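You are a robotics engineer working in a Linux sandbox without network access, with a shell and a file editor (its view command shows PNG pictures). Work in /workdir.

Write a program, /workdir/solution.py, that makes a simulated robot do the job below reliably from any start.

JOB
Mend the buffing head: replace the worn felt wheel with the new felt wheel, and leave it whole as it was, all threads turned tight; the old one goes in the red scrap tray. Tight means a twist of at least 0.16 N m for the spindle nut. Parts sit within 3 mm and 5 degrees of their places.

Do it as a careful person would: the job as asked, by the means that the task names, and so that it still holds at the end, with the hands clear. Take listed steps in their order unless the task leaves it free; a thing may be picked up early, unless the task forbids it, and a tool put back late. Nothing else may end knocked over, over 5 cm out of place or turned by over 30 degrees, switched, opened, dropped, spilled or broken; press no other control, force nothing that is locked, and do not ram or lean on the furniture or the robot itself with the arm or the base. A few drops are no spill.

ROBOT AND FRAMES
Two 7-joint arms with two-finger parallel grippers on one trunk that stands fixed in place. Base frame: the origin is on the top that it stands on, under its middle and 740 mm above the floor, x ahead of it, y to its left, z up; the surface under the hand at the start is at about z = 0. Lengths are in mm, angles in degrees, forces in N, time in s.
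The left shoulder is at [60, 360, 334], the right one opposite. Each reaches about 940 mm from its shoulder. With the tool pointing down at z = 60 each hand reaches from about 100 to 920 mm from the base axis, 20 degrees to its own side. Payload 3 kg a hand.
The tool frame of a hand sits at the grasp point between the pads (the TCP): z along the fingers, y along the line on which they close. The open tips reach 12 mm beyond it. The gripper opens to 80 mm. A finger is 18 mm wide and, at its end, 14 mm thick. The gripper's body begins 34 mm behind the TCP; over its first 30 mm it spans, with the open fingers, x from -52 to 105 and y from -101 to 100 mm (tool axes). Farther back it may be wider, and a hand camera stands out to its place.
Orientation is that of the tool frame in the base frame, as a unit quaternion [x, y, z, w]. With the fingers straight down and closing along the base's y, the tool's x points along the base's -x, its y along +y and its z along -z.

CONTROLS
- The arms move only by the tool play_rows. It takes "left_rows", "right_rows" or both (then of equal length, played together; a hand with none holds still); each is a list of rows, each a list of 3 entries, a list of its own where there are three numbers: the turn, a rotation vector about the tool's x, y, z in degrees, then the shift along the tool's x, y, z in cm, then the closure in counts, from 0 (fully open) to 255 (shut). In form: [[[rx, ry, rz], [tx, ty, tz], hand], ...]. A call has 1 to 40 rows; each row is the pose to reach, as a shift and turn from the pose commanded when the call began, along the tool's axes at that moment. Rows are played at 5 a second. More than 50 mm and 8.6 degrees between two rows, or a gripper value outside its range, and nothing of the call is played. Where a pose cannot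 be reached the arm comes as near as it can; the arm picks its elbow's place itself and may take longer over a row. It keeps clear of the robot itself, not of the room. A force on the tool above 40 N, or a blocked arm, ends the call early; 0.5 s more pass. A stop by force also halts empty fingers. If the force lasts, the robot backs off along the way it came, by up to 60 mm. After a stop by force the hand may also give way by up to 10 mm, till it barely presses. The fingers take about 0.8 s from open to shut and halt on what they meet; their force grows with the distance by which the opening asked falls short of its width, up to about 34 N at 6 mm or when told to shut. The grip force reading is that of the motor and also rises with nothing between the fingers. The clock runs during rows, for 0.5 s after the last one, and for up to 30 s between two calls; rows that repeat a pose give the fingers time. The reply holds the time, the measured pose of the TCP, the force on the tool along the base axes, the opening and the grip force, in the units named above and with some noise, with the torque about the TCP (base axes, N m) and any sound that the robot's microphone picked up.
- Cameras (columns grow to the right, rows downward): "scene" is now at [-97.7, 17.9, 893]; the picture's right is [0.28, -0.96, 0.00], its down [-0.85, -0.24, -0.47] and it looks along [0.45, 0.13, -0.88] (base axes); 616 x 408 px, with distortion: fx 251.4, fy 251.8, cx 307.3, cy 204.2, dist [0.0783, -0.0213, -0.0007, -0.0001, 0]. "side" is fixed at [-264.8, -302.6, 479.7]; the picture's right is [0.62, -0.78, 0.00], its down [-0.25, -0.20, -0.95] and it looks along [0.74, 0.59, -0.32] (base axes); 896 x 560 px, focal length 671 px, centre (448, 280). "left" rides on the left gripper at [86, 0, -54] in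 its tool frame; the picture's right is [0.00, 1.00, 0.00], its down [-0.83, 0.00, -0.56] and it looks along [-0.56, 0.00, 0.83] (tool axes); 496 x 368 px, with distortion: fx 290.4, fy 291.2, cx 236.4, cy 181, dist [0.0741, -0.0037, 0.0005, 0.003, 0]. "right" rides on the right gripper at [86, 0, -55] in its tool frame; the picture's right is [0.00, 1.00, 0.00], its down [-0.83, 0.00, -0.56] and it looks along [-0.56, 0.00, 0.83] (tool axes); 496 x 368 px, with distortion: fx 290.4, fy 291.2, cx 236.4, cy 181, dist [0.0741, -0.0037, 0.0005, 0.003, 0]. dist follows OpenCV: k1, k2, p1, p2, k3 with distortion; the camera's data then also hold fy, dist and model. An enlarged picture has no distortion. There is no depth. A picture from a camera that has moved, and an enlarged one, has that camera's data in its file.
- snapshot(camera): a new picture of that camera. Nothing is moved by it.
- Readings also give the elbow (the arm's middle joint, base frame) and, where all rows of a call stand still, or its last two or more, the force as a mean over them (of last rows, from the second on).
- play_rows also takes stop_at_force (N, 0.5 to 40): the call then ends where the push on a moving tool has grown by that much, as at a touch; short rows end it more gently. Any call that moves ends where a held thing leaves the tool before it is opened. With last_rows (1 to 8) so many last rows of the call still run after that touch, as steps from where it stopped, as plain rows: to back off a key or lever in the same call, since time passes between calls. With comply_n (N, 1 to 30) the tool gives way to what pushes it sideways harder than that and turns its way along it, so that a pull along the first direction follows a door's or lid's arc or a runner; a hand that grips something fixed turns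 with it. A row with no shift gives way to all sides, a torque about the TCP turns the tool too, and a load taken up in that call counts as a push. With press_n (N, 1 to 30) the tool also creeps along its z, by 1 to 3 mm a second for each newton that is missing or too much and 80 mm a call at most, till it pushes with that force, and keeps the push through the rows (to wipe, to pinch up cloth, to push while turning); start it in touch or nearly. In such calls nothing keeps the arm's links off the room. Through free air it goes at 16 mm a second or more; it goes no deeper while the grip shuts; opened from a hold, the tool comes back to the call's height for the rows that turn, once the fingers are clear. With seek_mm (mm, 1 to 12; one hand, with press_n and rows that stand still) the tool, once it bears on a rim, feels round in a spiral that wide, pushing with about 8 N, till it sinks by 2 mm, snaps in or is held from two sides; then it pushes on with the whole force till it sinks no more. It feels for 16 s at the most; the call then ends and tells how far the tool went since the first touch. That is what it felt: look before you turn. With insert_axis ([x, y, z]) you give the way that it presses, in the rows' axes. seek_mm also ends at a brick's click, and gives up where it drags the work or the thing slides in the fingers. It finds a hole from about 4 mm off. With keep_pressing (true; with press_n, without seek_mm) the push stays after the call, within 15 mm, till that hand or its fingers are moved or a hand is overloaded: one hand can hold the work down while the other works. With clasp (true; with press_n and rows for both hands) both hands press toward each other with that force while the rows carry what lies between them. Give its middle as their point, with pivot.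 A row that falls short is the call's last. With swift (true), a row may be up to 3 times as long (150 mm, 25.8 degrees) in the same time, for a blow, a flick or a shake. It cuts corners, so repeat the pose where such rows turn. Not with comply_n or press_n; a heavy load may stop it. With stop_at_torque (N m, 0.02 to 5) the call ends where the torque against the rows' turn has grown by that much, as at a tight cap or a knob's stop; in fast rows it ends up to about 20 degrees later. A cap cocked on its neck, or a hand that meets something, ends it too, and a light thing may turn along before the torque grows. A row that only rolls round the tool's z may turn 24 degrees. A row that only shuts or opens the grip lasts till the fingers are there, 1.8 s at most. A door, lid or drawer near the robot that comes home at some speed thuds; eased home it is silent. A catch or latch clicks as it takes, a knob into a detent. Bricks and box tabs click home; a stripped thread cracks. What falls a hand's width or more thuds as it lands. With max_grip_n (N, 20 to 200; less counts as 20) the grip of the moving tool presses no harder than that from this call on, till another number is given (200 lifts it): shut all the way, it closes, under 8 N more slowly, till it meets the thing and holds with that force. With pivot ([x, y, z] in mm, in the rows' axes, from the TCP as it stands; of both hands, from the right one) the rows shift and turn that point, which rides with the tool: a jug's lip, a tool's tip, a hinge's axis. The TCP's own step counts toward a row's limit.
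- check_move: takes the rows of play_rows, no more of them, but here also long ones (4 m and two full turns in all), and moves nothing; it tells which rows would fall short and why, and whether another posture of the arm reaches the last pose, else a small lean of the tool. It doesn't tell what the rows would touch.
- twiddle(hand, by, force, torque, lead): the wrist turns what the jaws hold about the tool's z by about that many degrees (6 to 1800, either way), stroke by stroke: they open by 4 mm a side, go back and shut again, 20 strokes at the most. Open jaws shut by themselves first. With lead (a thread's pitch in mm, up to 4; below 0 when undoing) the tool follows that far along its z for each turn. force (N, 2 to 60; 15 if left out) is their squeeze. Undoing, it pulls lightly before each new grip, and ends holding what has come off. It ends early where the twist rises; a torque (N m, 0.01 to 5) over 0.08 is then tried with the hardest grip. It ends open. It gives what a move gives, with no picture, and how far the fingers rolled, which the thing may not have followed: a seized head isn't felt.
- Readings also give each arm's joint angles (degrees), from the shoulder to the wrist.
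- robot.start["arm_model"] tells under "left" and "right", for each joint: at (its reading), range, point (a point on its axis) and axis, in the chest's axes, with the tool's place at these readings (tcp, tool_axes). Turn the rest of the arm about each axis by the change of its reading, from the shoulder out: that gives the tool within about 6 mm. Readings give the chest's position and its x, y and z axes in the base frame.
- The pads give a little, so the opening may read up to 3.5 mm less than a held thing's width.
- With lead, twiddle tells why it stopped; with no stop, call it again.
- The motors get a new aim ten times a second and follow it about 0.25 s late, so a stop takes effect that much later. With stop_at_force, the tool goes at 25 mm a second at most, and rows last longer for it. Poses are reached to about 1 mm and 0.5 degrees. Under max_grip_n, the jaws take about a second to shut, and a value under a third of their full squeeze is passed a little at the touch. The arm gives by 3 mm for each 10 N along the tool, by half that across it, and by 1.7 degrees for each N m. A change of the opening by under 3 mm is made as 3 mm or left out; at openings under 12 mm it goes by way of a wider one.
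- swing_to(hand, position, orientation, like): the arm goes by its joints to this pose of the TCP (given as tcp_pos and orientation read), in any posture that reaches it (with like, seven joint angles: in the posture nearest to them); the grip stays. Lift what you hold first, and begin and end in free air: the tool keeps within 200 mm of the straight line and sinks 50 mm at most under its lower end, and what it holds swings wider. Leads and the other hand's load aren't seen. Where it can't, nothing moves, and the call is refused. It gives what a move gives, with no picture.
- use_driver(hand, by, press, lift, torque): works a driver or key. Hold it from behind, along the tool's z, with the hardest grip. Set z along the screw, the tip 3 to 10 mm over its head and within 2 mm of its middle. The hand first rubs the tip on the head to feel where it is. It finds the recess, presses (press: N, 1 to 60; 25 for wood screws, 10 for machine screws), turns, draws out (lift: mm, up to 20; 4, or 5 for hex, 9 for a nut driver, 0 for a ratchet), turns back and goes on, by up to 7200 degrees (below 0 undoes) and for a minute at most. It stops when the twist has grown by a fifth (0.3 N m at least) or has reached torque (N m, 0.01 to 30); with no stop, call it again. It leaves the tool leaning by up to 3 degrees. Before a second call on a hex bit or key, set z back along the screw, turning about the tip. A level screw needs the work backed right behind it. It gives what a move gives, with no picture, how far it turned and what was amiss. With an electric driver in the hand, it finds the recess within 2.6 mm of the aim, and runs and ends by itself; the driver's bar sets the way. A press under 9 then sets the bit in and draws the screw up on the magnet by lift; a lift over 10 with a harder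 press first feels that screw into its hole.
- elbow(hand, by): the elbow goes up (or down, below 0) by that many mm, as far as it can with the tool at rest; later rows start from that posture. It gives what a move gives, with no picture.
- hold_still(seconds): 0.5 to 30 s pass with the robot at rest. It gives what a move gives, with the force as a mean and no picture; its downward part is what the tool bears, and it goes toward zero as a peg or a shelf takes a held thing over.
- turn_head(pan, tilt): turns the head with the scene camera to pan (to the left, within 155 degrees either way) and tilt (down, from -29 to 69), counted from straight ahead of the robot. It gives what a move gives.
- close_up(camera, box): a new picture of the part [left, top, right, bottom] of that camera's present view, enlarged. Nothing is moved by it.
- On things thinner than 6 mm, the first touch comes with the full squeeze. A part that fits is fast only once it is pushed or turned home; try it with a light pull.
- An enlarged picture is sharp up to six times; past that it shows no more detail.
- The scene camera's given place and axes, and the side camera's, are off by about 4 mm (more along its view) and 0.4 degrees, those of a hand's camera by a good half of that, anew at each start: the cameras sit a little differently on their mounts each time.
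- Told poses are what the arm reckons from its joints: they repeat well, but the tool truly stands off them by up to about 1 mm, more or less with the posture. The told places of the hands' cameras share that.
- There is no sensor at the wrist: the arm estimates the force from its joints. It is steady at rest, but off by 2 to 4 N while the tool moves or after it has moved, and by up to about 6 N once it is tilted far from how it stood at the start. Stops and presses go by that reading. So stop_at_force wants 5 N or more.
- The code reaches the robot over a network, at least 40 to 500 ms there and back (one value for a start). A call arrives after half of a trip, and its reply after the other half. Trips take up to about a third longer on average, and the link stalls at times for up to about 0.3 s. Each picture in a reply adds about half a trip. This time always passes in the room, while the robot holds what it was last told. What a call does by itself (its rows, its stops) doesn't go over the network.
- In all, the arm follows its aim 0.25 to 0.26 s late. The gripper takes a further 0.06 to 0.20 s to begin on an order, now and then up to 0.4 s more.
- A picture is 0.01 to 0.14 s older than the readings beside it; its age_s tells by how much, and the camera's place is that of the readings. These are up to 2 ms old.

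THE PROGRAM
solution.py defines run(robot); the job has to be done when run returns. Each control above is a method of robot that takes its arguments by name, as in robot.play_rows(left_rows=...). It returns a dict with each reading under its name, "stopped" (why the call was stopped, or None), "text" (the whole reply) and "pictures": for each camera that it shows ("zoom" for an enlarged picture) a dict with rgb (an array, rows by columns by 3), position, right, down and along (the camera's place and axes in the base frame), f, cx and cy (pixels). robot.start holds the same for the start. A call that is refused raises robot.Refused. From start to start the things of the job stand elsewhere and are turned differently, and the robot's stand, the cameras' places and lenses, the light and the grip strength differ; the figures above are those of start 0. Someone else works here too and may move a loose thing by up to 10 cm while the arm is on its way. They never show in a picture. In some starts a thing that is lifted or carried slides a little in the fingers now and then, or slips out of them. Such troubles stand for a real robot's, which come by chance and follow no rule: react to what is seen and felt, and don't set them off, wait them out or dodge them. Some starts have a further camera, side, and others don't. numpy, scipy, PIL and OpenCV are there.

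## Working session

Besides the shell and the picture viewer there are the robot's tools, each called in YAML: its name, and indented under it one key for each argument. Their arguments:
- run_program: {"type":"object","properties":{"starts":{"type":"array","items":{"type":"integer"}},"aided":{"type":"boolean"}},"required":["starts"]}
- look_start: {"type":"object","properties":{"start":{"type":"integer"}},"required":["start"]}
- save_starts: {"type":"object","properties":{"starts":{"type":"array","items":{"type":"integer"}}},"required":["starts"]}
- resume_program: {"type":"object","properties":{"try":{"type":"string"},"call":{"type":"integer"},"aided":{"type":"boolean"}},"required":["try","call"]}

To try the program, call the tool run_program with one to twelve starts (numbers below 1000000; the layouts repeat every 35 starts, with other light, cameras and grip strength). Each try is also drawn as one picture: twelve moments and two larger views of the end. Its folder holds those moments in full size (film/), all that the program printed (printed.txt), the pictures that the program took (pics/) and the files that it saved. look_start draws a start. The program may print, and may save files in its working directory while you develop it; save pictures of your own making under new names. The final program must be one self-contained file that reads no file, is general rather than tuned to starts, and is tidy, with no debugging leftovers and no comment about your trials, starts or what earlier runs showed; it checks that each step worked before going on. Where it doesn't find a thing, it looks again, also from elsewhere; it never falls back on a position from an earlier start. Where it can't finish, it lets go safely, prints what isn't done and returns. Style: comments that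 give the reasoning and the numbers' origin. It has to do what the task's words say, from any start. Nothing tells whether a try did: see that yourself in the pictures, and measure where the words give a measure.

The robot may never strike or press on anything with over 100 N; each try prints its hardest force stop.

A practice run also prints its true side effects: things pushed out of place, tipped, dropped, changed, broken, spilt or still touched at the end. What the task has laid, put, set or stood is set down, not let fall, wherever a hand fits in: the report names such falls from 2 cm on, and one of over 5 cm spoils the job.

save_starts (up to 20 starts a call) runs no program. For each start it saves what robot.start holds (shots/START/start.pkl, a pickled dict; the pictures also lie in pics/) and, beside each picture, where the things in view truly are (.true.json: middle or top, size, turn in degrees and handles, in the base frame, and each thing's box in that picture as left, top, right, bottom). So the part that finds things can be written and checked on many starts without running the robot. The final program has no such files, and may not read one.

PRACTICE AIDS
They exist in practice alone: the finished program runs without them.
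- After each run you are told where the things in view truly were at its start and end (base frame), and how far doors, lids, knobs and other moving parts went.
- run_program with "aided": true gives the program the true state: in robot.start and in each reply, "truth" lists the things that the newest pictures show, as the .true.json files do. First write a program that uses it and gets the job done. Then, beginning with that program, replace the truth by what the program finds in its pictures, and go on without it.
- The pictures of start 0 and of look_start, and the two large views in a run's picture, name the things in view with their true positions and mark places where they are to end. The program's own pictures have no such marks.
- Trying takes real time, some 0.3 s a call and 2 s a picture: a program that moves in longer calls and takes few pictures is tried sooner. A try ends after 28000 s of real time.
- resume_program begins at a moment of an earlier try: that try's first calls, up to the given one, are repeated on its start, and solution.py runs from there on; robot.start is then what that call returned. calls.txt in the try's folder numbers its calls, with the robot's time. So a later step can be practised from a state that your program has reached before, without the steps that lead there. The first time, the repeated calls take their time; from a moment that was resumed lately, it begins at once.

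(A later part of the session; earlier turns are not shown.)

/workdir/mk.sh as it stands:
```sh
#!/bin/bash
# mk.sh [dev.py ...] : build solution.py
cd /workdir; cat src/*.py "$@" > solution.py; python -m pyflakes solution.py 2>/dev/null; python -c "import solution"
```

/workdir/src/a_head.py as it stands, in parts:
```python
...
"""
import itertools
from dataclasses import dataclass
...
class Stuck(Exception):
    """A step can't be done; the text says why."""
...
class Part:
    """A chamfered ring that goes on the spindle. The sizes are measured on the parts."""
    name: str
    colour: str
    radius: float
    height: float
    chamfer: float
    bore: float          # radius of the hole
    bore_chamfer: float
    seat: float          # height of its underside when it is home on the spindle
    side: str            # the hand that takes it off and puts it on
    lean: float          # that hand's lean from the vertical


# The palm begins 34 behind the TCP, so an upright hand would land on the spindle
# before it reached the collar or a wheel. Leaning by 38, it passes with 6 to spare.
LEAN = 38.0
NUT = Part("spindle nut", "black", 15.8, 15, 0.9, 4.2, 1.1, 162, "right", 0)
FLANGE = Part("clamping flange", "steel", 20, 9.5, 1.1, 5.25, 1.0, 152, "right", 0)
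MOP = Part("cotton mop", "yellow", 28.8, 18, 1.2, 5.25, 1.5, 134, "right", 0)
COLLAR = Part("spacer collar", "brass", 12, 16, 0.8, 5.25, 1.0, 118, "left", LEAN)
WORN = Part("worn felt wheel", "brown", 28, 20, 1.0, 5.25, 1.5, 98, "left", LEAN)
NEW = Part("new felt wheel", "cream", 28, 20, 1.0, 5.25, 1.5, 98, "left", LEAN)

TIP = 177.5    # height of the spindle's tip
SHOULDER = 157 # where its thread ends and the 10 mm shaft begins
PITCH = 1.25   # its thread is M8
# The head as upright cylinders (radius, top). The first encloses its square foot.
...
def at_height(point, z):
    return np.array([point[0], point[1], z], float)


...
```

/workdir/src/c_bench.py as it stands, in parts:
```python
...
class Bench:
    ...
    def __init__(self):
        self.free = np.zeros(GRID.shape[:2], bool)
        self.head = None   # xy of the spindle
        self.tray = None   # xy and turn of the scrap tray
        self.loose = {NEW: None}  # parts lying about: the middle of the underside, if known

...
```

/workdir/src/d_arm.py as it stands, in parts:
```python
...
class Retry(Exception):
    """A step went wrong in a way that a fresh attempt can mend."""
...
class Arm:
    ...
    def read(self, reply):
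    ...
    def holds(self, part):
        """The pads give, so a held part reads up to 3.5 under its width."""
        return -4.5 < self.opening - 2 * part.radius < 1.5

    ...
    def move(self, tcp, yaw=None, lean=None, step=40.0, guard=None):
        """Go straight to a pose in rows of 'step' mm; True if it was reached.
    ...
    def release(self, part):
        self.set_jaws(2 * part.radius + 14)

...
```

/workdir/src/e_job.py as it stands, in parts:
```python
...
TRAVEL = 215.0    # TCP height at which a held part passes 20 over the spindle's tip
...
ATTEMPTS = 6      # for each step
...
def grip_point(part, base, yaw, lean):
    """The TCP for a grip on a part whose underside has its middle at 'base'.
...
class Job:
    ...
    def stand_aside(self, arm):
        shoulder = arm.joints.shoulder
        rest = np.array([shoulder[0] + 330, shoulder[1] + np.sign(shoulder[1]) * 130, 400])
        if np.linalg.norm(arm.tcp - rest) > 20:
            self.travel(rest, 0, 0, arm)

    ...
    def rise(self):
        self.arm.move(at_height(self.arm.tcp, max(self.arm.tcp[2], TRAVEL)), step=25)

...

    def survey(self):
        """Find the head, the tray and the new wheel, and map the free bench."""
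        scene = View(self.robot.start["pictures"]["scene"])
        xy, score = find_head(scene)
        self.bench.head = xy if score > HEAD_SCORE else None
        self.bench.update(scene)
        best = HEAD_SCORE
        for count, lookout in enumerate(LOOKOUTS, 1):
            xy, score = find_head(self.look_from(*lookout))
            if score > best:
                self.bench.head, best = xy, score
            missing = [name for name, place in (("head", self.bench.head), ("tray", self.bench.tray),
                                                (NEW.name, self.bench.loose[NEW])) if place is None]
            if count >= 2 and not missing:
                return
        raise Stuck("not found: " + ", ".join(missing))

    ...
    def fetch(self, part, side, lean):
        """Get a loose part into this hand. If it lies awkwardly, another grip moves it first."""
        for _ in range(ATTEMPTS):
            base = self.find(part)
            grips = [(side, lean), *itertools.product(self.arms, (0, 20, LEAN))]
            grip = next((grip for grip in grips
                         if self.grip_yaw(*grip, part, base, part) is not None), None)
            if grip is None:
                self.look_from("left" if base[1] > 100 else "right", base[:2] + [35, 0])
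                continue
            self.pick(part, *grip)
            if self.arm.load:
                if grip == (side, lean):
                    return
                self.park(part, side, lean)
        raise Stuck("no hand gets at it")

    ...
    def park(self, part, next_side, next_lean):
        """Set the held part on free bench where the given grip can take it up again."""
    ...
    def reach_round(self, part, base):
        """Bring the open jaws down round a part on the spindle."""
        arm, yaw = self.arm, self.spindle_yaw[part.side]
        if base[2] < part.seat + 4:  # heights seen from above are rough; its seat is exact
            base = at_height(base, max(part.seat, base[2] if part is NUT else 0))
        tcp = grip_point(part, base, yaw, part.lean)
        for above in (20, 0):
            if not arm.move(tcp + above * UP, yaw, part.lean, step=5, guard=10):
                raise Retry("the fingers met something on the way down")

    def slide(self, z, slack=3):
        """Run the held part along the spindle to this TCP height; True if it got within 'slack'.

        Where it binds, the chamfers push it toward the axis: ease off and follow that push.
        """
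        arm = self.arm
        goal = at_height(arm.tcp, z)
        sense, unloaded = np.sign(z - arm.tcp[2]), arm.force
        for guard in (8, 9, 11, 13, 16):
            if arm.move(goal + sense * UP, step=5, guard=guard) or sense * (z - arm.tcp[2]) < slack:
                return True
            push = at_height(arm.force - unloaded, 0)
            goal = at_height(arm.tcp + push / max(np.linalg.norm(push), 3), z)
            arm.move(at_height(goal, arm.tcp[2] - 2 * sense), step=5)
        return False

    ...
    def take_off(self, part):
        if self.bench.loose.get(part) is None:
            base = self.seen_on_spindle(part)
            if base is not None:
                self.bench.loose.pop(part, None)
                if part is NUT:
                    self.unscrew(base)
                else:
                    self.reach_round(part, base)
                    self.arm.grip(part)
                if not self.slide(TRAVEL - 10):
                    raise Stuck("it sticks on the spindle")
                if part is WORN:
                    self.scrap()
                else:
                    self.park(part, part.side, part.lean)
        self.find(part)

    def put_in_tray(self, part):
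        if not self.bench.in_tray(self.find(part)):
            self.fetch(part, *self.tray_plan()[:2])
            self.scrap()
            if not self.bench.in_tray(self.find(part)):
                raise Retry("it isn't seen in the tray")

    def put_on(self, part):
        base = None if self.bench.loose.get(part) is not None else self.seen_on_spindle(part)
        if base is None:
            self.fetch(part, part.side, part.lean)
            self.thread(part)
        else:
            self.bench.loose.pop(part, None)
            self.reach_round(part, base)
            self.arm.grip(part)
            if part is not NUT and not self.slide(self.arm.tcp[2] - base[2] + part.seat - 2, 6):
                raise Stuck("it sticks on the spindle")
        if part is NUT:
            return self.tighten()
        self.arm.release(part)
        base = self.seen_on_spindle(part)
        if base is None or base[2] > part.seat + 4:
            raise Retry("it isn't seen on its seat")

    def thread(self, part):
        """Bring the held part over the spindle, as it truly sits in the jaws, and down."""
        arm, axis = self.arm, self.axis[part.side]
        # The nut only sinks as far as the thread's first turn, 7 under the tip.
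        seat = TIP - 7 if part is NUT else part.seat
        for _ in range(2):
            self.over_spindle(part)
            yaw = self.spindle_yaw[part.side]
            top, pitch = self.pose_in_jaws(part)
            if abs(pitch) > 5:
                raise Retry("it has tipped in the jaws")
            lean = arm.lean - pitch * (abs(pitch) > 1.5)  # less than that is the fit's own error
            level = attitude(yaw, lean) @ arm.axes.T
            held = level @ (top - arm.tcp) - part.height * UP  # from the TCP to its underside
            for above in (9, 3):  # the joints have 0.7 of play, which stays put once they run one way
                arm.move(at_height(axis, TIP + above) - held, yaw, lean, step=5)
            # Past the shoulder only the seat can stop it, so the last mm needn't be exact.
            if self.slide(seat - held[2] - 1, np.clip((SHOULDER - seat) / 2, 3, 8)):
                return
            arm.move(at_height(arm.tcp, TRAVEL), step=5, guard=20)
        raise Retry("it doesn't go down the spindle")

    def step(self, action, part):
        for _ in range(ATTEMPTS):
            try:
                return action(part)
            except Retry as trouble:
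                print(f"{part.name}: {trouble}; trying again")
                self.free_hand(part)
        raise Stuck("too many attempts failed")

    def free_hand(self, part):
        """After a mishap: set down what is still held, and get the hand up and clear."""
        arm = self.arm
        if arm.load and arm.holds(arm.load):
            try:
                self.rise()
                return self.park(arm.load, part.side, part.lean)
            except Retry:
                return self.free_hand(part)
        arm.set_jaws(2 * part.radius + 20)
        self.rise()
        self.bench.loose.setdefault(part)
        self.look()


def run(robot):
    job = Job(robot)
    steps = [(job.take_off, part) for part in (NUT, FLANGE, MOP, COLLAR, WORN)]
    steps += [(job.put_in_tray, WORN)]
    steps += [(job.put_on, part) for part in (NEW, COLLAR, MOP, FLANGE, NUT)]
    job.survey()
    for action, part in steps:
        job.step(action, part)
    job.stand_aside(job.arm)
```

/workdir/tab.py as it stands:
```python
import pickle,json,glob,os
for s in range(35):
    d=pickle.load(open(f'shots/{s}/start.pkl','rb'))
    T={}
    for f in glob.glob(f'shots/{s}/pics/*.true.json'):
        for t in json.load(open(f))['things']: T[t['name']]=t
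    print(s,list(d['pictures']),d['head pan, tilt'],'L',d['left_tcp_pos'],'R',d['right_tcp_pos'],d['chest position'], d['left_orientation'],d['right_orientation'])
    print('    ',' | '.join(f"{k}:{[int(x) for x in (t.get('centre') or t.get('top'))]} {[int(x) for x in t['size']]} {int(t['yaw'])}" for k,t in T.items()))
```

```bash
cd /workdir && python - <<'E'
p='src/a_head.py'; s=open(p).read()
s=s.replace('''    lean: float          # that hand's lean from the vertical
''','''    lean: float          # that hand's lean from the vertical

    @property
    def slack(self):
        """How far over its seat it may be measured and still count as home.

        Only the shaft's shoulder could hold it up; under that it slides freely.
        """
        return np.clip((SHOULDER - self.seat) / 2, 3, 8)
''')
s=s.replace('''TIP = 177.5    # height of the spindle's tip
SHOULDER = 157 # where its thread ends and the 10 mm shaft begins
PITCH = 1.25   # its thread is M8''','''TIP = 177.5       # height of the spindle's tip
SHOULDER = 157.0  # where its thread ends and the 10 mm shaft begins
PITCH = 1.25      # the thread is M8''')
open(p,'w').write(s)

p='src/e_job.py'; s=open(p).read()
s=s.replace("if base[2] < part.seat + 4:  # heights","if base[2] < part.seat + part.slack:  # heights")
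s=s.replace("if base is None or base[2] > part.seat + 4:","if base is None or base[2] > part.seat + part.slack:")
s=s.replace('''            # Past the shoulder only the seat can stop it, so the last mm needn't be exact.
            if self.slide(seat - held[2] - 1, np.clip((SHOULDER - seat) / 2, 3, 8)):''','''            if self.slide(seat - held[2] - 1, part.slack):''')
s=s.replace('''                if not self.slide(TRAVEL - 10):
                    raise Stuck("it sticks on the spindle")
''','''                if not self.slide(TRAVEL - 10, 3):
                    self.arm.release(part)
                    raise Retry("it sticks on the spindle")
''')
s=s.replace('''            if part is not NUT and not self.slide(self.arm.tcp[2] - base[2] + part.seat - 2, 6):
                raise Stuck("it sticks on the spindle")
''','''            if part is not NUT:
                self.slide(self.arm.tcp[2] - base[2] + part.seat - 1, part.slack)
''')
s=s.replace("def slide(self, z, slack=3):","def slide(self, z, slack):")
s=s.replace('''    def put_on(self, part):''','''    def check_tray(self, part):
        """Things may have been moved meanwhile, so only a fresh look counts."""
        self.bench.loose[part] = None
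        self.put_in_tray(part)

    def put_on(self, part):''')
s=s.replace('''    def survey(self):
        """Find the head, the tray and the new wheel, and map the free bench."""''','''    def survey(self, part):
        """Find the head, the tray and a loose part, and map the free bench."""
        self.bench.loose[part] = None''').replace("(NEW.name, self.bench.loose[NEW])","(part.name, self.bench.loose[part])")
a=s.index('def run(robot)')
s=s[:a].rstrip('\n')+'''

    def withdraw(self):
        """Leave both hands empty and clear. A part that is still held is lowered till it rests."""
        arm = self.arm
        try:
            if arm.load:
                part = arm.load
                arm.move(grip_point(part, at_height(arm.tcp, -5), arm.yaw, arm.lean), step=5, guard=6)
                arm.release(part)
            self.stand_aside(arm)
        except (Retry, self.robot.Refused) as trouble:
            print(f"The {arm.side} hand isn't clear: {trouble}")


def run(robot):
    job = Job(robot)
    steps = [("find", job.survey, NEW),
             *[("take off", job.take_off, part) for part in (NUT, FLANGE, MOP, COLLAR, WORN)],
             ("scrap", job.put_in_tray, WORN),
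             *[("fit", job.put_on, part) for part in (NEW, COLLAR, MOP, FLANGE, NUT)],
             ("check on", job.check_tray, WORN)]
    try:
        while steps:
            job.step(*steps[0][1:])
            steps.pop(0)
        print("The new wheel is on, the nut is tight and the worn wheel lies in the tray.")
    except (Stuck, robot.Refused) as trouble:
        print(f"Stopped at the {steps[0][2].name}: {trouble}.")
        print("Not done: " + "; ".join(f"{verb} the {part.name}" for verb, _, part in steps) + ".")
    job.withdraw()
'''
s=s.replace('''            except Retry as trouble:
                print(f"{part.name}: {trouble}; trying again")
                self.free_hand(part)
''','''            except Retry as trouble:
                print(f"{part.name}: {trouble}; trying again")
                self.free_hand(part)
''')
s=s.replace('''        if arm.load and arm.holds(arm.load):
            try:
                self.rise()
                return self.park(arm.load, part.side, part.lean)
            except Retry:
                return self.free_hand(part)
''','''        for _ in range(ATTEMPTS):
            if arm.load and arm.holds(arm.load):
                with contextlib.suppress(Retry):
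                    self.rise()
                    return self.park(arm.load, part.side, part.lean)
        if arm.load and arm.holds(arm.load):
            raise Stuck("it can't be set down")
''')
open(p,'w').write(s)
p='src/a_head.py'; s=open(p).read(); s=s.replace("import itertools","import contextlib\nimport itertools"); open(p,'w').write(s)
p='src/c_bench.py'; s=open(p).read(); s=s.replace("self.loose = {NEW: None}  #","self.loose = {}    #"); open(p,'w').write(s)
E
./mk.sh dev.py; python tab.py 2>/dev/null | head -40
```

```text
0 ['scene', 'right', 'left', 'side'] [16.1, 62.1] L [429.1, 468.1, 437.3] R [581.0, 26.0, 380.6] [-0.1, -0.0, 334.0] [0.0, 1.0, 0.0, 0.0] [0.0, 1.0, 0.0, 0.0]
     new felt wheel:[278, 64, 10] [56, 56, 20] 58 | spacer collar:[365, 210, 126] [24, 24, 16] -90 | cotton mop:[365, 210, 143] [58, 58, 18] -90 | clamping flange:[365, 210, 157] [40, 40, 9] -90 | spindle nut:[365, 210, 169] [32, 32, 15] -90 | worn felt wheel:[365, 210, 108] [56, 56, 20] -90 | red scrap tray:[309, 380, 4] [124, 104] -57 | buffing head leaflet:[586, 186, 133] [420, 193, 265] -100
1 ['scene', 'right', 'left', 'side'] [20.8, 62.4] L [359.5, 533.9, 393.3] R [479.9, 70.2, 376.5] [-0.1, 0.0, 333.9] [0.0, 1.0, 0.0, 0.0] [0.0, 1.0, -0.001, 0.001]
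     new felt wheel:[273, 8, 10] [56, 56, 20] 54 | spacer collar:[365, 210, 126] [24, 24, 16] -90 | cotton mop:[365, 210, 143] [58, 58, 18] -90 | clamping flange:[365, 210, 157] [40, 40, 9] -90 | spindle nut:[365, 210, 169] [32, 32, 15] -90 | worn felt wheel:[365, 210, 108] [56, 56, 20] -90 | red scrap tray:[221, 274, 4] [124, 104] -104 | buffing head leaflet:[582, 107, 133] [420, 193, 265] -95
2 ['scene', 'right', 'left', 'side'] [24.7, 58.5] L [410.2, 532.5, 404.8] R [481.7, 56.4, 381.7] [-0.0, 0.0, 334.1] [0.0, 1.0, 0.0, 0.0] [0.0, 1.0, 0.0, 0.0]
     new felt wheel:[430, 29, 10] [56, 56, 20] 131 | spacer collar:[365, 210, 126] [24, 24, 16] -90 | cotton mop:[365, 210, 143] [58, 58, 18] -90 | clamping flange:[365, 210, 157] [40, 40, 9] -90 | spindle nut:[365, 210, 169] [32, 32, 15] -90 | worn felt wheel:[365, 210, 108] [56, 56, 20] -90 | red scrap tray:[314, 439, 15] [130, 110, 30] -95 | buffing head leaflet:[606, 95, 133] [420, 193, 265] -89
3 ['scene', 'right', 'left', 'side'] [39.5, 62.6] L [440.1, 507.1, 384.5] R [407.4, 49.3, 465.6] [0.0, -0.0, 334.0] [0.0, 1.0, 0.0, 0.0] [0.0, 1.0, 0.0, 0.0]
     new felt wheel:[221, 169, 10] [56, 56, 20] 82 | spacer collar:[365, 210, 126] [24, 24, 16] -90 | cotton mop:[365, 210, 143] [58, 58, 18] -90 | clamping flange:[365, 210, 157] [40, 40, 9] -90 | spindle nut:[365, 210, 169] [32, 32, 15] -90 | worn felt wheel:[365, 210, 108] [56, 56, 20] -90 | red scrap tray:[357, 416, 15] [130, 110, 30] -66 | buffing head leaflet:[597, 219, 133] [420, 193, 265] -94
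4 ['scene', 'right', 'left', 'side'] [30.6, 62.3] L [348.1, 464.2, 452.6] R [481.0, 64.9, 394.4] [0.1, -0.0, 334.1] [0.001, 1.0, 0.0, 0.0] [0.001, 1.0, -0.001, -0.001]
     new felt wheel:[249, 88, 10] [56, 56, 20] 88 | spacer collar:[365, 210, 126] [24, 24, 16] -90 | cotton mop:[365, 210, 143] [58, 58, 18] -90 | clamping flange:[365, 210, 157] [40, 40, 9] -90 | spindle nut:[365, 210, 169] [32, 32, 15] -90 | worn felt wheel:[365, 210, 108] [56, 56, 20] -90 | red scrap tray:[259, 353, 4] [124, 104] -128 | buffing head leaflet:[554, 135, 133] [420, 193, 265] -96
5 ['scene', 'right', 'left', 'side'] [16.4, 58.5] L [385.7, 400.8, 433.8] R [481.5, 59.6, 414.1] [-0.0, 0.1, 334.0] [0.001, 1.0, 0.0, 0.0] [0.0, 1.0, 0.0, 0.0]
     new felt wheel:[431, 18, 10] [56, 56, 20] -96 | spacer collar:[365, 210, 126] [24, 24, 16] -90 | cotton mop:[365, 210, 143] [58, 58, 18] -90 | clamping flange:[365, 210, 157] [40, 40, 9] -90 | spindle nut:[365, 210, 169] [32, 32, 15] -90 | worn felt wheel:[365, 210, 108] [56, 56, 20] -90 | red scrap tray:[334, 413, 15] [130, 110, 30] -69 | buffing head leaflet:[621, 139, 133] [420, 193, 265] -92
6 ['scene', 'right', 'left', 'side'] [24.2, 61.5] L [392.5, 537.5, 392.1] R [530.9, 1.9, 367.4] [0.3, 0.1, 334.0] [0.0, 1.0, 0.0, 0.0] [0.0, 1.0, 0.0, 0.0]
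     new felt wheel:[263, -5, 10] [56, 56, 20] -39 | spacer collar:[365, 210, 126] [24, 24, 16] -90 | cotton mop:[365, 210, 143] [58, 58, 18] -90 | clamping flange:[365, 210, 157] [40, 40, 9] -90 | spindle nut:[365, 210, 169] [32, 32, 15] -90 | worn felt wheel:[365, 210, 108] [56, 56, 20] -90 | red scrap tray:[294, 420, 15] [130, 110, 30] -128 | buffing head leaflet:[603, 116, 133] [420, 193, 265] -98 | brown sunglass front:[429, -265, 24] [141, 47, 12] -90
7 ['scene', 'right', 'left', 'side'] [38.9, 64.2] L [331.4, 420.9, 459.9] R [482.8, 47.5, 382.0] [-0.1, 0.0, 334.0] [0.001, 1.0, -0.001, -0.001] [0.0, 1.0, 0.0, 0.0]
     new felt wheel:[221, 83, 10] [56, 56, 20] 65 | spacer collar:[365, 210, 126] [24, 24, 16] -90 | cotton mop:[365, 210, 143] [58, 58, 18] -90 | clamping flange:[365, 210, 157] [40, 40, 9] -90 | spindle nut:[365, 210, 169] [32, 32, 15] -90 | worn felt wheel:[365, 210, 108] [56, 56, 20] -90 | red scrap tray:[283, 383, 4] [124, 104] -113 | buffing head leaflet:[557, 156, 133] [420, 193, 265] -98
8 ['scene', 'right', 'left', 'side'] [24.6, 59.1] L [386.5, 549.4, 431.1] R [481.4, 57.7, 399.3] [0.2, 0.0, 334.0] [0.0, 1.0, 0.0, 0.0] [0.0, 1.0, 0.0, 0.0]
     new felt wheel:[324, -19, 10] [56, 56, 20] -54 | spacer collar:[365, 210, 126] [24, 24, 16] -90 | cotton mop:[365, 210, 143] [58, 58, 18] -90 | clamping flange:[365, 210, 157] [40, 40, 9] -90 | spindle nut:[365, 210, 169] [32, 32, 15] -90 | worn felt wheel:[365, 210, 108] [56, 56, 20] -90 | red scrap tray:[284, 435, 4] [124, 104] -90 | buffing head leaflet:[587, 142, 133] [420, 193, 265] -97
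9 ['scene', 'right', 'left', 'side'] [17.0, 59.5] L [413.1, 529.8, 380.3] R [482.2, 54.8, 418.5] [0.0, 0.1, 334.1] [0.0, 1.0, 0.0, 0.0] [0.0, 1.0, 0.0, 0.0]
     new felt wheel:[353, 55, 10] [56, 56, 20] 128 | spacer collar:[365, 210, 126] [24, 24, 16] -90 | cotton mop:[365, 210, 143] [58, 58, 18] -90 | clamping flange:[365, 210, 157] [40, 40, 9] -90 | spindle nut:[365, 210, 169] [32, 32, 15] -90 | worn felt wheel:[365, 210, 108] [56, 56, 20] -90 | red scrap tray:[392, 453, 15] [130, 110, 30] -74 | buffing head leaflet:[585, 113, 133] [420, 193, 265] -88
10 ['scene', 'right', 'left', 'side'] [23.8, 59.5] L [395.6, 457.4, 459.5] R [407.3, 52.2, 455.0] [-0.0, 0.1, 333.9] [0.001, 1.0, -0.001, 0.002] [0.0, 1.0, 0.0, 0.0]
     new felt wheel:[368, 75, 10] [56, 56, 20] -173 | spacer collar:[365, 210, 126] [24, 24, 16] -90 | cotton mop:[365, 210, 143] [58, 58, 18] -90 | clamping flange:[365, 210, 157] [40, 40, 9] -90 | spindle nut:[365, 210, 169] [32, 32, 15] -90 | worn felt wheel:[365, 210, 108] [56, 56, 20] -90 | red scrap tray:[334, 409, 4] [124, 104] -121 | buffing head leaflet:[599, 159, 133] [420, 193, 265] -82
11 ['scene', 'right', 'left', 'side'] [18.8, 60.1] L [400.7, 428.4, 396.2] R [479.7, 76.4, 454.1] [-0.1, 0.1, 334.1] [-0.001, 1.0, -0.001, 0.0] [0.001, 1.0, 0.001, 0.0]
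     new felt wheel:[352, 33, 10] [56, 56, 20] -46 | spacer collar:[365, 210, 126] [24, 24, 16] -90 | cotton mop:[365, 210, 143] [58, 58, 18] -90 | clamping flange:[365, 210, 157] [40, 40, 9] -90 | spindle nut:[365, 210, 169] [32, 32, 15] -90 | worn felt wheel:[365, 210, 108] [56, 56, 20] -90 | red scrap tray:[369, 454, 15] [130, 110, 30] -71 | buffing head leaflet:[588, 332, 133] [420, 193, 265] -92
12 ['scene', 'right', 'left', 'side'] [43.2, 51.1] L [332.4, 425.6, 466.8] R [475.9, 93.1, 464.4] [-0.1, 0.1, 334.0] [0.0, 1.0, 0.0, 0.0] [0.0, 1.0, 0.0, 0.0]
     new felt wheel:[358, 83, 10] [56, 56, 20] -39 | spacer collar:[365, 210, 126] [24, 24, 16] -90 | cotton mop:[365, 210, 143] [58, 58, 18] -90 | clamping flange:[365, 210, 157] [40, 40, 9] -90 | spindle nut:[365, 210, 169] [32, 32, 15] -90 | worn felt wheel:[365, 210, 108] [56, 56, 20] -90 | red scrap tray:[337, 400, 4] [124, 104] -68 | buffing head leaflet:[572, 255, 133] [420, 193, 265] -83
13 ['scene', 'right', 'left', 'side'] [30.5, 62.4] L [468.2, 509.7, 417.5] R [408.8, 33.0, 463.5] [-0.0, 0.1, 333.9] [-0.001, 1.0, 0.0, 0.0] [0.0, 1.0, -0.001, -0.001]
     new felt wheel:[258, 49, 10] [56, 56, 20] 144 | spacer collar:[365, 210, 126] [24, 24, 16] -90 | cotton mop:[365, 210, 143] [58, 58, 18] -90 | clamping flange:[365, 210, 157] [40, 40, 9] -90 | spindle nut:[365, 210, 169] [32, 32, 15] -90 | worn felt wheel:[365, 210, 108] [56, 56, 20] -90 | red scrap tray:[384, 393, 15] [130, 110, 30] -100 | buffing head leaflet:[601, 285, 133] [420, 193, 265] -84
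14 ['scene', 'right', 'left', 'side'] [16.9, 59.4] L [350.5, 431.8, 458.0] R [481.6, 58.3, 431.5] [-0.0, -0.1, 334.0] [0.0, 1.0, 0.0, 0.0] [0.0, 1.0, 0.001, 0.0]
     new felt wheel:[303, 4, 10] [56, 56, 20] 34 | spacer collar:[365, 210, 126] [24, 24, 16] -90 | cotton mop:[365, 210, 143] [58, 58, 18] -90 | clamping flange:[365, 210, 157] [40, 40, 9] -90 | spindle nut:[365, 210, 169] [32, 32, 15] -90 | worn felt wheel:[365, 210, 108] [56, 56, 20] -90 | red scrap tray:[314, 407, 4] [124, 104] -80 | buffing head leaflet:[552, 139, 133] [420, 193, 265] -101
15 ['scene', 'right', 'left', 'side'] [17.4, 61.1] L [431.3, 515.5, 368.5] R [483.7, 34.9, 462.9] [-0.0, 0.1, 333.8] [0.0, 1.0, 0.0, 0.0] [0.0, 1.0, 0.0, 0.0]
     new felt wheel:[301, 86, 10] [56, 56, 20] -136 | spacer collar:[365, 210, 126] [24, 24, 16] -90 | cotton mop:[365, 210, 143] [58, 58, 18] -90 | clamping flange:[365, 210, 157] [40, 40, 9] -90 | spindle nut:[365, 210, 169] [32, 32, 15] -90 | worn felt wheel:[365, 210, 108] [56, 56, 20] -90 | red scrap tray:[364, 399, 15] [130, 110, 30] -105 | buffing head leaflet:[601, 292, 133] [420, 193, 265] -83
16 ['scene', 'right', 'left', 'side'] [45.4, 68.8] L [432.9, 537.1, 358.2] R [485.2, 1.5, 437.0] [0.1, 0.1, 334.0] [0.0, 1.0, 0.0, 0.0] [-0.001, 1.0, 0.0, 0.001]
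     new felt wheel:[327, 69, 10] [56, 56, 20] 103 | cotton mop:[365, 210, 143] [58, 58, 18] -90 | clamping flange:[365, 210, 157] [40, 40, 9] -90 | spindle nut:[365, 210, 169] [32, 32, 15] -90 | worn felt wheel:[365, 210, 108] [56, 56, 20] -90 | red scrap tray:[355, 417, 15] [130, 110, 30] -82 | buffing head leaflet:[581, 252, 133] [420, 193, 265] -101
17 ['scene', 'right', 'left', 'side'] [38.3, 67.1] L [399.7, 539.9, 426.7] R [583.7, 40.9, 409.4] [0.1, 0.0, 334.0] [0.0, 1.0, 0.0, 0.0] [0.0, 1.0, 0.0, 0.0]
     new felt wheel:[276, 122, 10] [56, 56, 20] 137 | spacer collar:[265, 260, 126] [24, 24, 16] -90 | cotton mop:[265, 260, 143] [58, 58, 18] -90 | clamping flange:[265, 260, 157] [40, 40, 9] -90 | spindle nut:[265, 260, 169] [32, 32, 15] -90 | worn felt wheel:[265, 260, 108] [56, 56, 20] -90 | red scrap tray:[131, 160, 4] [124, 104] 34 | buffing head leaflet:[467, 383, 133] [420, 193, 265] -81
18 ['scene', 'right', 'left', 'side'] [32.4, 61.6] L [404.9, 501.7, 454.1] R [478.8, 77.6, 401.3] [0.1, 0.1, 333.8] [0.001, 1.0, 0.0, 0.0] [0.0, 1.0, 0.0, 0.0]
     new felt wheel:[270, 72, 10] [56, 56, 20] 11 | spacer collar:[365, 210, 126] [24, 24, 16] -90 | cotton mop:[365, 210, 143] [58, 58, 18] -90 | clamping flange:[365, 210, 157] [40, 40, 9] -90 | spindle nut:[365, 210, 169] [32, 32, 15] -90 | worn felt wheel:[365, 210, 108] [56, 56, 20] -90 | red scrap tray:[350, 425, 4] [124, 104] -118 | buffing head leaflet:[615, 108, 133] [420, 193, 265] -90
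19 ['scene', 'right', 'left', 'side'] [22.8, 60.6] L [404.9, 536.4, 423.4] R [478.3, 79.3, 431.0] [0.0, 0.0, 334.2] [0.001, 1.0, 0.0, 0.0] [-0.002, 1.0, -0.003, 0.002]
     new felt wheel:[310, 66, 10] [56, 56, 20] 135 | spacer collar:[365, 210, 126] [24, 24, 16] -90 | cotton mop:[365, 210, 143] [58, 58, 18] -90 | clamping flange:[365, 210, 157] [40, 40, 9] -90 | spindle nut:[365, 210, 169] [32, 32, 15] -90 | worn felt wheel:[365, 210, 108] [56, 56, 20] -90 | red scrap tray:[370, 423, 15] [130, 110, 30] -60 | buffing head leaflet:[588, 240, 133] [420, 193, 265] -89
```

run_program:
  starts: [1,3,17,28]
  aided: true

```text
start 1: the program ran to its end; ended at 279 s after 61 calls; force stops 0; side effects: none; picture: runs/013_start1/film.png
truly, at the start (base frame, mm): new felt wheel middle [273.0, 8.0, 10.0], turned 54.0 degrees; spacer collar middle [365.0, 210.0, 126.0], turned -90.0 degrees; cotton mop middle [365.0, 210.0, 143.0], turned -90.0 degrees; clamping flange middle [365.0, 210.0, 157.0], turned -90.0 degrees; spindle nut middle [365.0, 210.0, 169.0], turned -90.0 degrees; worn felt wheel middle [365.0, 210.0, 108.0], turned -90.0 degrees; red scrap tray top [221.0, 274.0, 4.0], turned -104.0 degrees; buffing head leaflet middle [582.0, 107.0, 133.0], turned -95.0 degrees
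truly, at the end (base frame, mm): new felt wheel middle [273.0, 8.0, 10.0], turned 54.0 degrees; spacer collar middle [365.0, 210.0, 126.0], turned -90.0 degrees; cotton mop middle [365.0, 210.0, 143.0], turned -90.0 degrees; clamping flange middle [350.0, 351.0, 5.0], turned -108.0 degrees; spindle nut middle [228.0, 132.0, 8.0], turned 149.0 degrees; worn felt wheel middle [365.0, 210.0, 108.0], turned -90.0 degrees; red scrap tray top [221.0, 274.0, 4.0], turned -104.0 degrees; sunglasses leaflet middle [629.0, -480.0, 133.0], turned -90.0 degrees; lens rest middle [355.0, -680.0, 12.0], turned -90.0 degrees; black sunglass front middle [355.0, -265.0, 24.0], turned -90.0 degrees; brown sunglass front middle [429.0, -265.0, 24.0], turned -90.0 degrees
1.9, -22.0, 0.2] yaw 54.6 lean 0.3 F [0.8, -0.5, -1.9] w 39.1 SHORT [52, 51, 26, 62, -21, 72, 22]
   #51   r move [349.9, 350.0, 215.2] -> err [0.0, 0.0, 0.0] yaw 54.6 lean 0.3 F [0.8, -0.4, -1.9] w 39.1  
#51 t=253 park ['flange', 'right', 0]
      #52 TEXT right hand out of reach, approached as far as the arm can: row 1 (row 1: the arm would meet the other arm; short by 22.0 mm and 1.0 degrees)
   #52   r move [348.0, 372.0, 215.0] -> err [1.9, -22.0, 0.2] yaw 54.6 lean 0.3 F [0.8, -0.5, -1.9] w 39.1 SHORT [52, 51, 26, 62, -21, 72, 22]
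   #53   r move [349.9, 350.0, 215.2] -> err [0.0, 0.0, 0.0] yaw 54.6 lean 0.3 F [0.8, -0.4, -1.9] w 39.1  
#53 t=256 park ['flange', 'right', 0]
      #54 TEXT right hand out of reach, approached as far as the arm can: row 1 (row 1: the arm would meet the other arm; short by 22.0 mm and 1.0 degrees)
   #54   r move [348.0, 372.0, 215.0] -> err [1.9, -22.0, 0.2] yaw 54.6 lean 0.3 F [0.9, -0.5, -1.9] w 39.1 SHORT [52, 51, 26, 62, -21, 72, 22]
   #55   r move [349.9, 350.0, 215.2] -> err [0.0, 0.0, 0.0] yaw 54.6 lean 0.3 F [0.9, -0.6, -2.0] w 39.1  
#55 t=259 park ['flange', 'right', 0]
      #56 TEXT right hand out of reach, approached as far as the arm can: row 1 (row 1: the arm would meet the other arm; short by 22.0 mm and 1.0 degrees)
   #56   r move [348.0, 372.0, 215.0] -> err [1.9, -22.0, 0.2] yaw 54.6 lean 0.3 F [0.7, -0.6, -1.9] w 39.1 SHORT [52, 51, 26, 62, -21, 72, 22]
Stopped at the clamping flange: it can't be set down.
Not done: take off the clamping flange; take off the cotton mop; take off the spacer collar; take off the worn felt wheel; scrap the worn felt wheel; fit the new felt wheel; fit the spacer collar; fit the cotton mop; fit the clamping flange; fit the spindle nut; check on the worn felt wheel.
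      #58 STOP stopped in row 2 (right hand): the force on the tool changed by as much as was asked; the commanded pose now lies on the row's line, as far along as t
   #58   r move [349.9, 350.0, 9.0] -> err [0.6, 1.7, 5.2] yaw 54.7 lean 0.3 F [-2.3, 0.9, -0.5] w 38.0 SHORT [55, 69, 21, 59, -24, 56, 22]
   #58   r move [349.9, 350.0, 9.0] -> err [0.6, 1.7, 5.2] yaw 54.7 lean 0.3 F [-2.3, 0.9, -0.5] w 38.0 SHORT 
   #60   r move [350.5, 350.3, 215.0] -> err [-0.6, -0.9, 0.1] yaw 54.6 lean 0.3 F [0.1, 0.2, -0.8] w 54.0  [53, 51, 24, 62, -20, 71, 21]
   #61   r move [389.8, -490.0, 400.0] -> err [0.7, -0.5, -3.5] yaw 0.1 lean 0.3 F [-3.3, 1.6, -1.1] w 54.0  [-2, -38, -16, 143, -10, 74, -12]
END t=278 calls=61

start 3: the program ran to its end; ended at 277 s after 61 calls; force stops 0; side effects: none; picture: runs/013_start3/film.png
truly, at the start (base frame, mm): new felt wheel middle [221.0, 169.0, 10.0], turned 82.0 degrees; spacer collar middle [365.0, 210.0, 126.0], turned -90.0 degrees; cotton mop middle [365.0, 210.0, 143.0], turned -90.0 degrees; clamping flange middle [365.0, 210.0, 157.0], turned -90.0 degrees; spindle nut middle [365.0, 210.0, 169.0], turned -90.0 degrees; worn felt wheel middle [365.0, 210.0, 108.0], turned -90.0 degrees; red scrap tray top [357.0, 416.0, 4.0], turned -66.0 degrees; red scrap tray middle [357.0, 416.0, 15.0], turned -66.0 degrees; buffing head leaflet middle [597.0, 219.0, 133.0], turned -94.0 degrees
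truly, at the end (base frame, mm): new felt wheel middle [221.0, 169.0, 10.0], turned 82.0 degrees; spacer collar middle [365.0, 210.0, 126.0], turned -90.0 degrees; cotton mop middle [365.0, 210.0, 143.0], turned -90.0 degrees; clamping flange middle [248.0, 287.0, 5.0], turned -53.0 degrees; spindle nut middle [324.0, 60.0, 8.0], turned 169.0 degrees; worn felt wheel middle [365.0, 210.0, 108.0], turned -90.0 degrees; red scrap tray top [357.0, 416.0, 4.0], turned -66.0 degrees; sunglasses leaflet middle [629.0, -480.0, 133.0], turned -90.0 degrees; red scrap tray middle [357.0, 416.0, 15.0], turned -66.0 degrees; lens rest middle [355.0, -680.0, 12.0], turned -90.0 degrees; black sunglass front middle [355.0, -265.0, 24.0], turned -90.0 degrees; brown sunglass front middle [429.0, -265.0, 24.0], turned -90.0 degrees
.1 lean -0.4 F [-0.7, -0.3, -0.5] w 38.9 SHORT [39, 36, 42, 95, -27, 59, -10]
   #51   r move [248.2, 286.8, 215.0] -> err [0.0, -0.1, 1.0] yaw 99.1 lean -0.2 F [-1.0, -1.1, -0.3] w 38.9  
#51 t=252 park ['flange', 'right', 0]
      #52 TEXT right hand out of reach, approached as far as the arm can: row 1 (row 1: the arm would meet the other arm; short by 24.0 mm and 7.0 degrees)
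   #52   r move [228.0, 300.0, 215.0] -> err [20.1, -13.3, 0.9] yaw 99.1 lean -0.2 F [-1.0, -1.1, -0.3] w 38.9 SHORT [39, 36, 42, 96, -27, 59, -9]
   #53   r move [248.1, 286.7, 215.9] -> err [0.1, -0.2, -0.4] yaw 99.1 lean 0.1 F [-1.0, -1.0, 0.1] w 38.9  
#53 t=255 park ['flange', 'right', 0]
      #54 TEXT right hand out of reach, approached as far as the arm can: row 1 (row 1: the arm would meet the other arm; short by 24.0 mm and 7.0 degrees)
   #54   r move [228.0, 300.0, 215.0] -> err [20.2, -13.3, 0.8] yaw 99.1 lean -0.0 F [-1.0, -1.0, 0.0] w 38.9 SHORT [39, 36, 42, 95, -27, 60, -10]
   #55   r move [248.2, 286.7, 215.8] -> err [0.0, 0.0, 0.0] yaw 99.1 lean -0.0 F [-1.1, -1.0, 0.0] w 38.9  
#55 t=257 park ['flange', 'right', 0]
      #56 TEXT right hand out of reach, approached as far as the arm can: row 1 (row 1: the arm would meet the other arm; short by 24.0 mm and 7.0 degrees)
   #56   r move [228.0, 300.0, 215.0] -> err [20.2, -13.3, 0.8] yaw 99.1 lean -0.0 F [-1.0, -1.0, 0.0] w 38.9 SHORT [39, 36, 42, 95, -27, 60, -10]
Stopped at the clamping flange: it can't be set down.
Not done: take off the clamping flange; take off the cotton mop; take off the spacer collar; take off the worn felt wheel; scrap the worn felt wheel; fit the new felt wheel; fit the spacer collar; fit the cotton mop; fit the clamping flange; fit the spindle nut; check on the worn felt wheel.
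      #58 STOP stopped in row 2 (right hand): the force on the tool changed by as much as was asked; the commanded pose now lies on the row's line, as far along as t
   #58   r move [248.2, 286.7, 9.0] -> err [-0.0, 0.5, 5.2] yaw 99.2 lean -0.2 F [-1.2, -1.1, 1.4] w 38.9 SHORT [46, 55, 31, 93, -39, 43, -4]
   #58   r move [248.2, 286.7, 9.0] -> err [-0.0, 0.5, 5.2] yaw 99.2 lean -0.2 F [-1.2, -1.1, 1.4] w 38.9 SHORT 
   #60   r move [248.2, 287.1, 215.0] -> err [0.3, 0.5, 0.1] yaw 99.2 lean -0.2 F [-1.8, -0.1, -2.1] w 53.9  [40, 36, 41, 95, -27, 59, -10]
   #61   r move [389.9, -490.0, 400.0] -> err [0.6, 0.4, 1.2] yaw -0.0 lean 0.1 F [-1.6, -0.9, -1.1] w 53.9  [-20, -37, -2, 143, -1, 74, -20]
END t=277 calls=61

start 17: the program crashed; ended at 649 s after 532 calls; force stops 0; side effects: buff nut is still touched; picture: runs/013_start17/film.png
truly, at the start (base frame, mm): new felt wheel middle [276.0, 122.0, 10.0], turned 137.0 degrees; spacer collar middle [265.0, 260.0, 126.0], turned -90.0 degrees; cotton mop middle [265.0, 260.0, 143.0], turned -90.0 degrees; clamping flange middle [265.0, 260.0, 157.0], turned -90.0 degrees; spindle nut middle [265.0, 260.0, 169.0], turned -90.0 degrees; worn felt wheel middle [265.0, 260.0, 108.0], turned -90.0 degrees; red scrap tray top [131.0, 160.0, 4.0], turned 34.0 degrees; buffing head leaflet middle [467.0, 383.0, 133.0], turned -81.0 degrees
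truly, at the end (base frame, mm): new felt wheel middle [276.0, 122.0, 10.0], turned 137.0 degrees; spacer collar middle [265.0, 260.0, 126.0], turned -90.0 degrees; cotton mop middle [265.0, 260.0, 143.0], turned -90.0 degrees; clamping flange middle [265.0, 260.0, 157.0], turned -90.0 degrees; spindle nut middle [228.0, 344.0, 208.0], turned -53.0 degrees; worn felt wheel middle [265.0, 260.0, 108.0], turned -90.0 degrees; red scrap tray top [131.0, 160.0, 4.0], turned 34.0 degrees; buffing head leaflet middle [467.0, 383.0, 133.0], turned -81.0 degrees; red scrap tray middle [131.0, 160.0, 15.0], turned 34.0 degrees; display cradle middle [-15.0, 165.0, 11.0], turned -85.0 degrees

           ~~~~~~~~~^^^^^^^^^^^^^^^^^^^^^^^^^^^^^^^^^^^
  File "solution.py", line 1157, in g
    r=f(s,*a,**k)
  File "solution.py", line 594, in move
    return self.move(tcp, *(start + turn), step, guard)
           ~~~~~~~~~^^^^^^^^^^^^^^^^^^^^^^^^^^^^^^^^^^^
  File "solution.py", line 1157, in g
    r=f(s,*a,**k)
  File "solution.py", line 594, in move
    return self.move(tcp, *(start + turn), step, guard)
           ~~~~~~~~~^^^^^^^^^^^^^^^^^^^^^^^^^^^^^^^^^^^
  File "solution.py", line 1157, in g
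    r=f(s,*a,**k)
  File "solution.py", line 591, in move
    if self.play(rows[:40], **({"stop_at_force": guard} if guard else {}))["stopped"]:
       ~~~~~~~~~^^^^^^^^^^^^^^^^^^^^^^^^^^^^^^^^^^^^^^^^^^^^^^^^^^^^^^^^^^
  File "solution.py", line 569, in play
    reply = self.read(self.robot.play_rows(**{self.side + "_rows": rows}, **stops))
                      ~~~~~~~~~~~~~~~~~~~~^^^^^^^^^^^^^^^^^^^^^^^^^^^^^^^^^^^^^^^^
  File "solution.py", line 1140, in g
    rep=f(**kw); _st['n']+=1; _st['t']=rep.get('t',_st['t'])
    ~~~~~~~~~^^^^^^^^^^^^^^^^^^^^^^^^^^^^^^^^^^^^^^^^^^^^^^^^^^^^^^^^^^^^^^^^^^^^^^^^^^^^^^^^^^^^
    for chunk in iterable:
                 ^^^^^^^^
    yield from _iterencode_dict(o, _current_indent_level)
    yield from chunks
    yield from chunks
    yield from chunks
    yield from chunks
    yield buf + _floatstr(value)
                ~~~~~~~~~^^^^^^^
RecursionError: maximum recursion depth exceeded

start 28: the program ran to its end; ended at 579 s after 226 calls; force stops 0; side effects: none; picture: runs/013_start28/film.png
truly, at the start (base frame, mm): new felt wheel middle [331.0, -25.0, 10.0], turned 21.0 degrees; spacer collar middle [365.0, 210.0, 126.0], turned -90.0 degrees; cotton mop middle [365.0, 210.0, 143.0], turned -90.0 degrees; clamping flange middle [365.0, 210.0, 157.0], turned -90.0 degrees; spindle nut middle [365.0, 210.0, 169.0], turned -90.0 degrees; worn felt wheel middle [365.0, 210.0, 108.0], turned -90.0 degrees; red scrap tray top [242.0, 321.0, 4.0], turned -121.0 degrees; buffing head leaflet middle [613.0, 159.0, 133.0], turned -87.0 degrees
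truly, at the end (base frame, mm): new felt wheel middle [331.0, -25.0, 10.0], turned 21.0 degrees; spacer collar middle [397.0, 372.0, 8.0], turned -47.0 degrees; cotton mop middle [445.0, -83.0, 9.0], turned -129.0 degrees; clamping flange middle [444.0, 61.0, 5.0], turned -179.0 degrees; spindle nut middle [253.0, 108.0, 8.0], turned 173.0 degrees; worn felt wheel middle [205.0, -13.0, 10.0], turned -128.0 degrees; red scrap tray top [242.0, 321.0, 4.0], turned -121.0 degrees; sunglasses leaflet middle [629.0, -480.0, 133.0], turned -90.0 degrees; lens rest middle [355.0, -680.0, 12.0], turned -90.0 degrees; black sunglass front middle [355.0, -265.0, 24.0], turned -90.0 degrees; brown sunglass front middle [429.0, -265.0, 24.0], turned -90.0 degrees
 'nut': [251.0, 111.2, 0.0], 'flange': [440.8, 62.6, 0.0], 'mop': [444.1, -83.4, 0.0], 'collar': [397.8, 372.2, 0.0]}
   #215   r move [243.1, 321.0, 215.0] -> err [-0.7, 0.6, -0.7] yaw -0.1 lean 0.2 F [-0.4, 0.4, 0.9] w 53.6  [31, 54, 63, 84, -49, 72, 100]
      #216 TEXT right hand out of reach, approached as far as the arm can: row 5 (row 5: the arm would meet the robot's body; short by 15.0 mm and 0.0 degrees)
   #216   r move [243.1, 321.0, 63.0] -> err [0.4, -0.3, 40.8] yaw -0.1 lean 0.2 F [0.1, -0.5, -0.6] w 53.6 SHORT 
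      #217 TEXT right hand out of reach, approached as far as the arm can: row 1 (row 1: the arm would meet the robot's body; short by 5.0 mm and 0.0 degrees)
   #217   r move [243.1, 321.0, 13.0] -> err [0.5, -0.3, 91.0] yaw -0.1 lean 0.2 F [-0.1, -0.5, -0.5] w 53.6 SHORT 
worn felt wheel: something is in the way under it; trying again
#217 t=558 free_hand ['worn']
   #218   r move [243.6, 320.7, 215.0] -> err [-0.6, -0.4, -0.7] yaw -0.1 lean 0.2 F [0.1, 1.1, -1.5] w 53.6  
#218 t=559 park ['worn', 'left', 38.0]
   #219   r move [204.0, -12.0, 215.0] -> err [0.1, 0.9, 0.2] yaw 97.5 lean 0.1 F [-0.4, 1.0, -0.2] w 53.6  [-39, 63, 106, 152, -64, 73, 16]
   #220 look: tray [[242.6, 321.4], 59.04] {'new': [330.8, -25.2, 0.0], 'nut': [251.0, 111.2, 0.0], 'flange': [440.8, 62.6, 0.0], 'mop': [444.1, -83.4, 0.0], 'collar': [397.8, 372.2, 0.0]}
   #221   r move [204.0, -12.0, 59.0] -> err [-1.2, -0.9, -0.1] yaw 97.5 lean 0.2 F [-0.1, 0.0, -0.2] w 53.6  
      #222 STOP stopped in row 10 (right hand): the force on the tool changed by as much as was asked; the commanded pose now lies on the row's line, as far along as 
   #222   r move [204.0, -12.0, 9.0] -> err [1.0, 0.1, 6.0] yaw 97.5 lean 0.2 F [0.2, 0.6, 0.3] w 53.6 SHORT 
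   #224   r move [204.5, -12.1, 215.0] -> err [0.1, 0.4, 0.0] yaw 97.5 lean 0.2 F [0.2, -0.4, -0.3] w 69.7  
   #225 look: tray [[242.6, 321.4], 59.04] {'new': [330.7, -25.1, 0.0], 'nut': [253.0, 107.0, 0.0], 'flange': [440.8, 62.6, 0.0], 'mop': [444.1, -83.4, 0.0], 'collar': [397.8, 372.2, 0.0], 'worn': [205.2, -13.8, 0.0]}
Stopped at the worn felt wheel: too many attempts failed.
Not done: scrap the worn felt wheel; fit the new felt wheel; fit the spacer collar; fit the cotton mop; fit the clamping flange; fit the spindle nut; check on the worn felt wheel.
   #226   r move [389.8, -489.9, 400.0] -> err [0.4, 0.3, 1.6] yaw -0.1 lean 0.2 F [-0.1, -0.1, -0.3] w 69.7  [-117, 79, 131, 137, -51, 107, 30]
END t=579 calls=226
```

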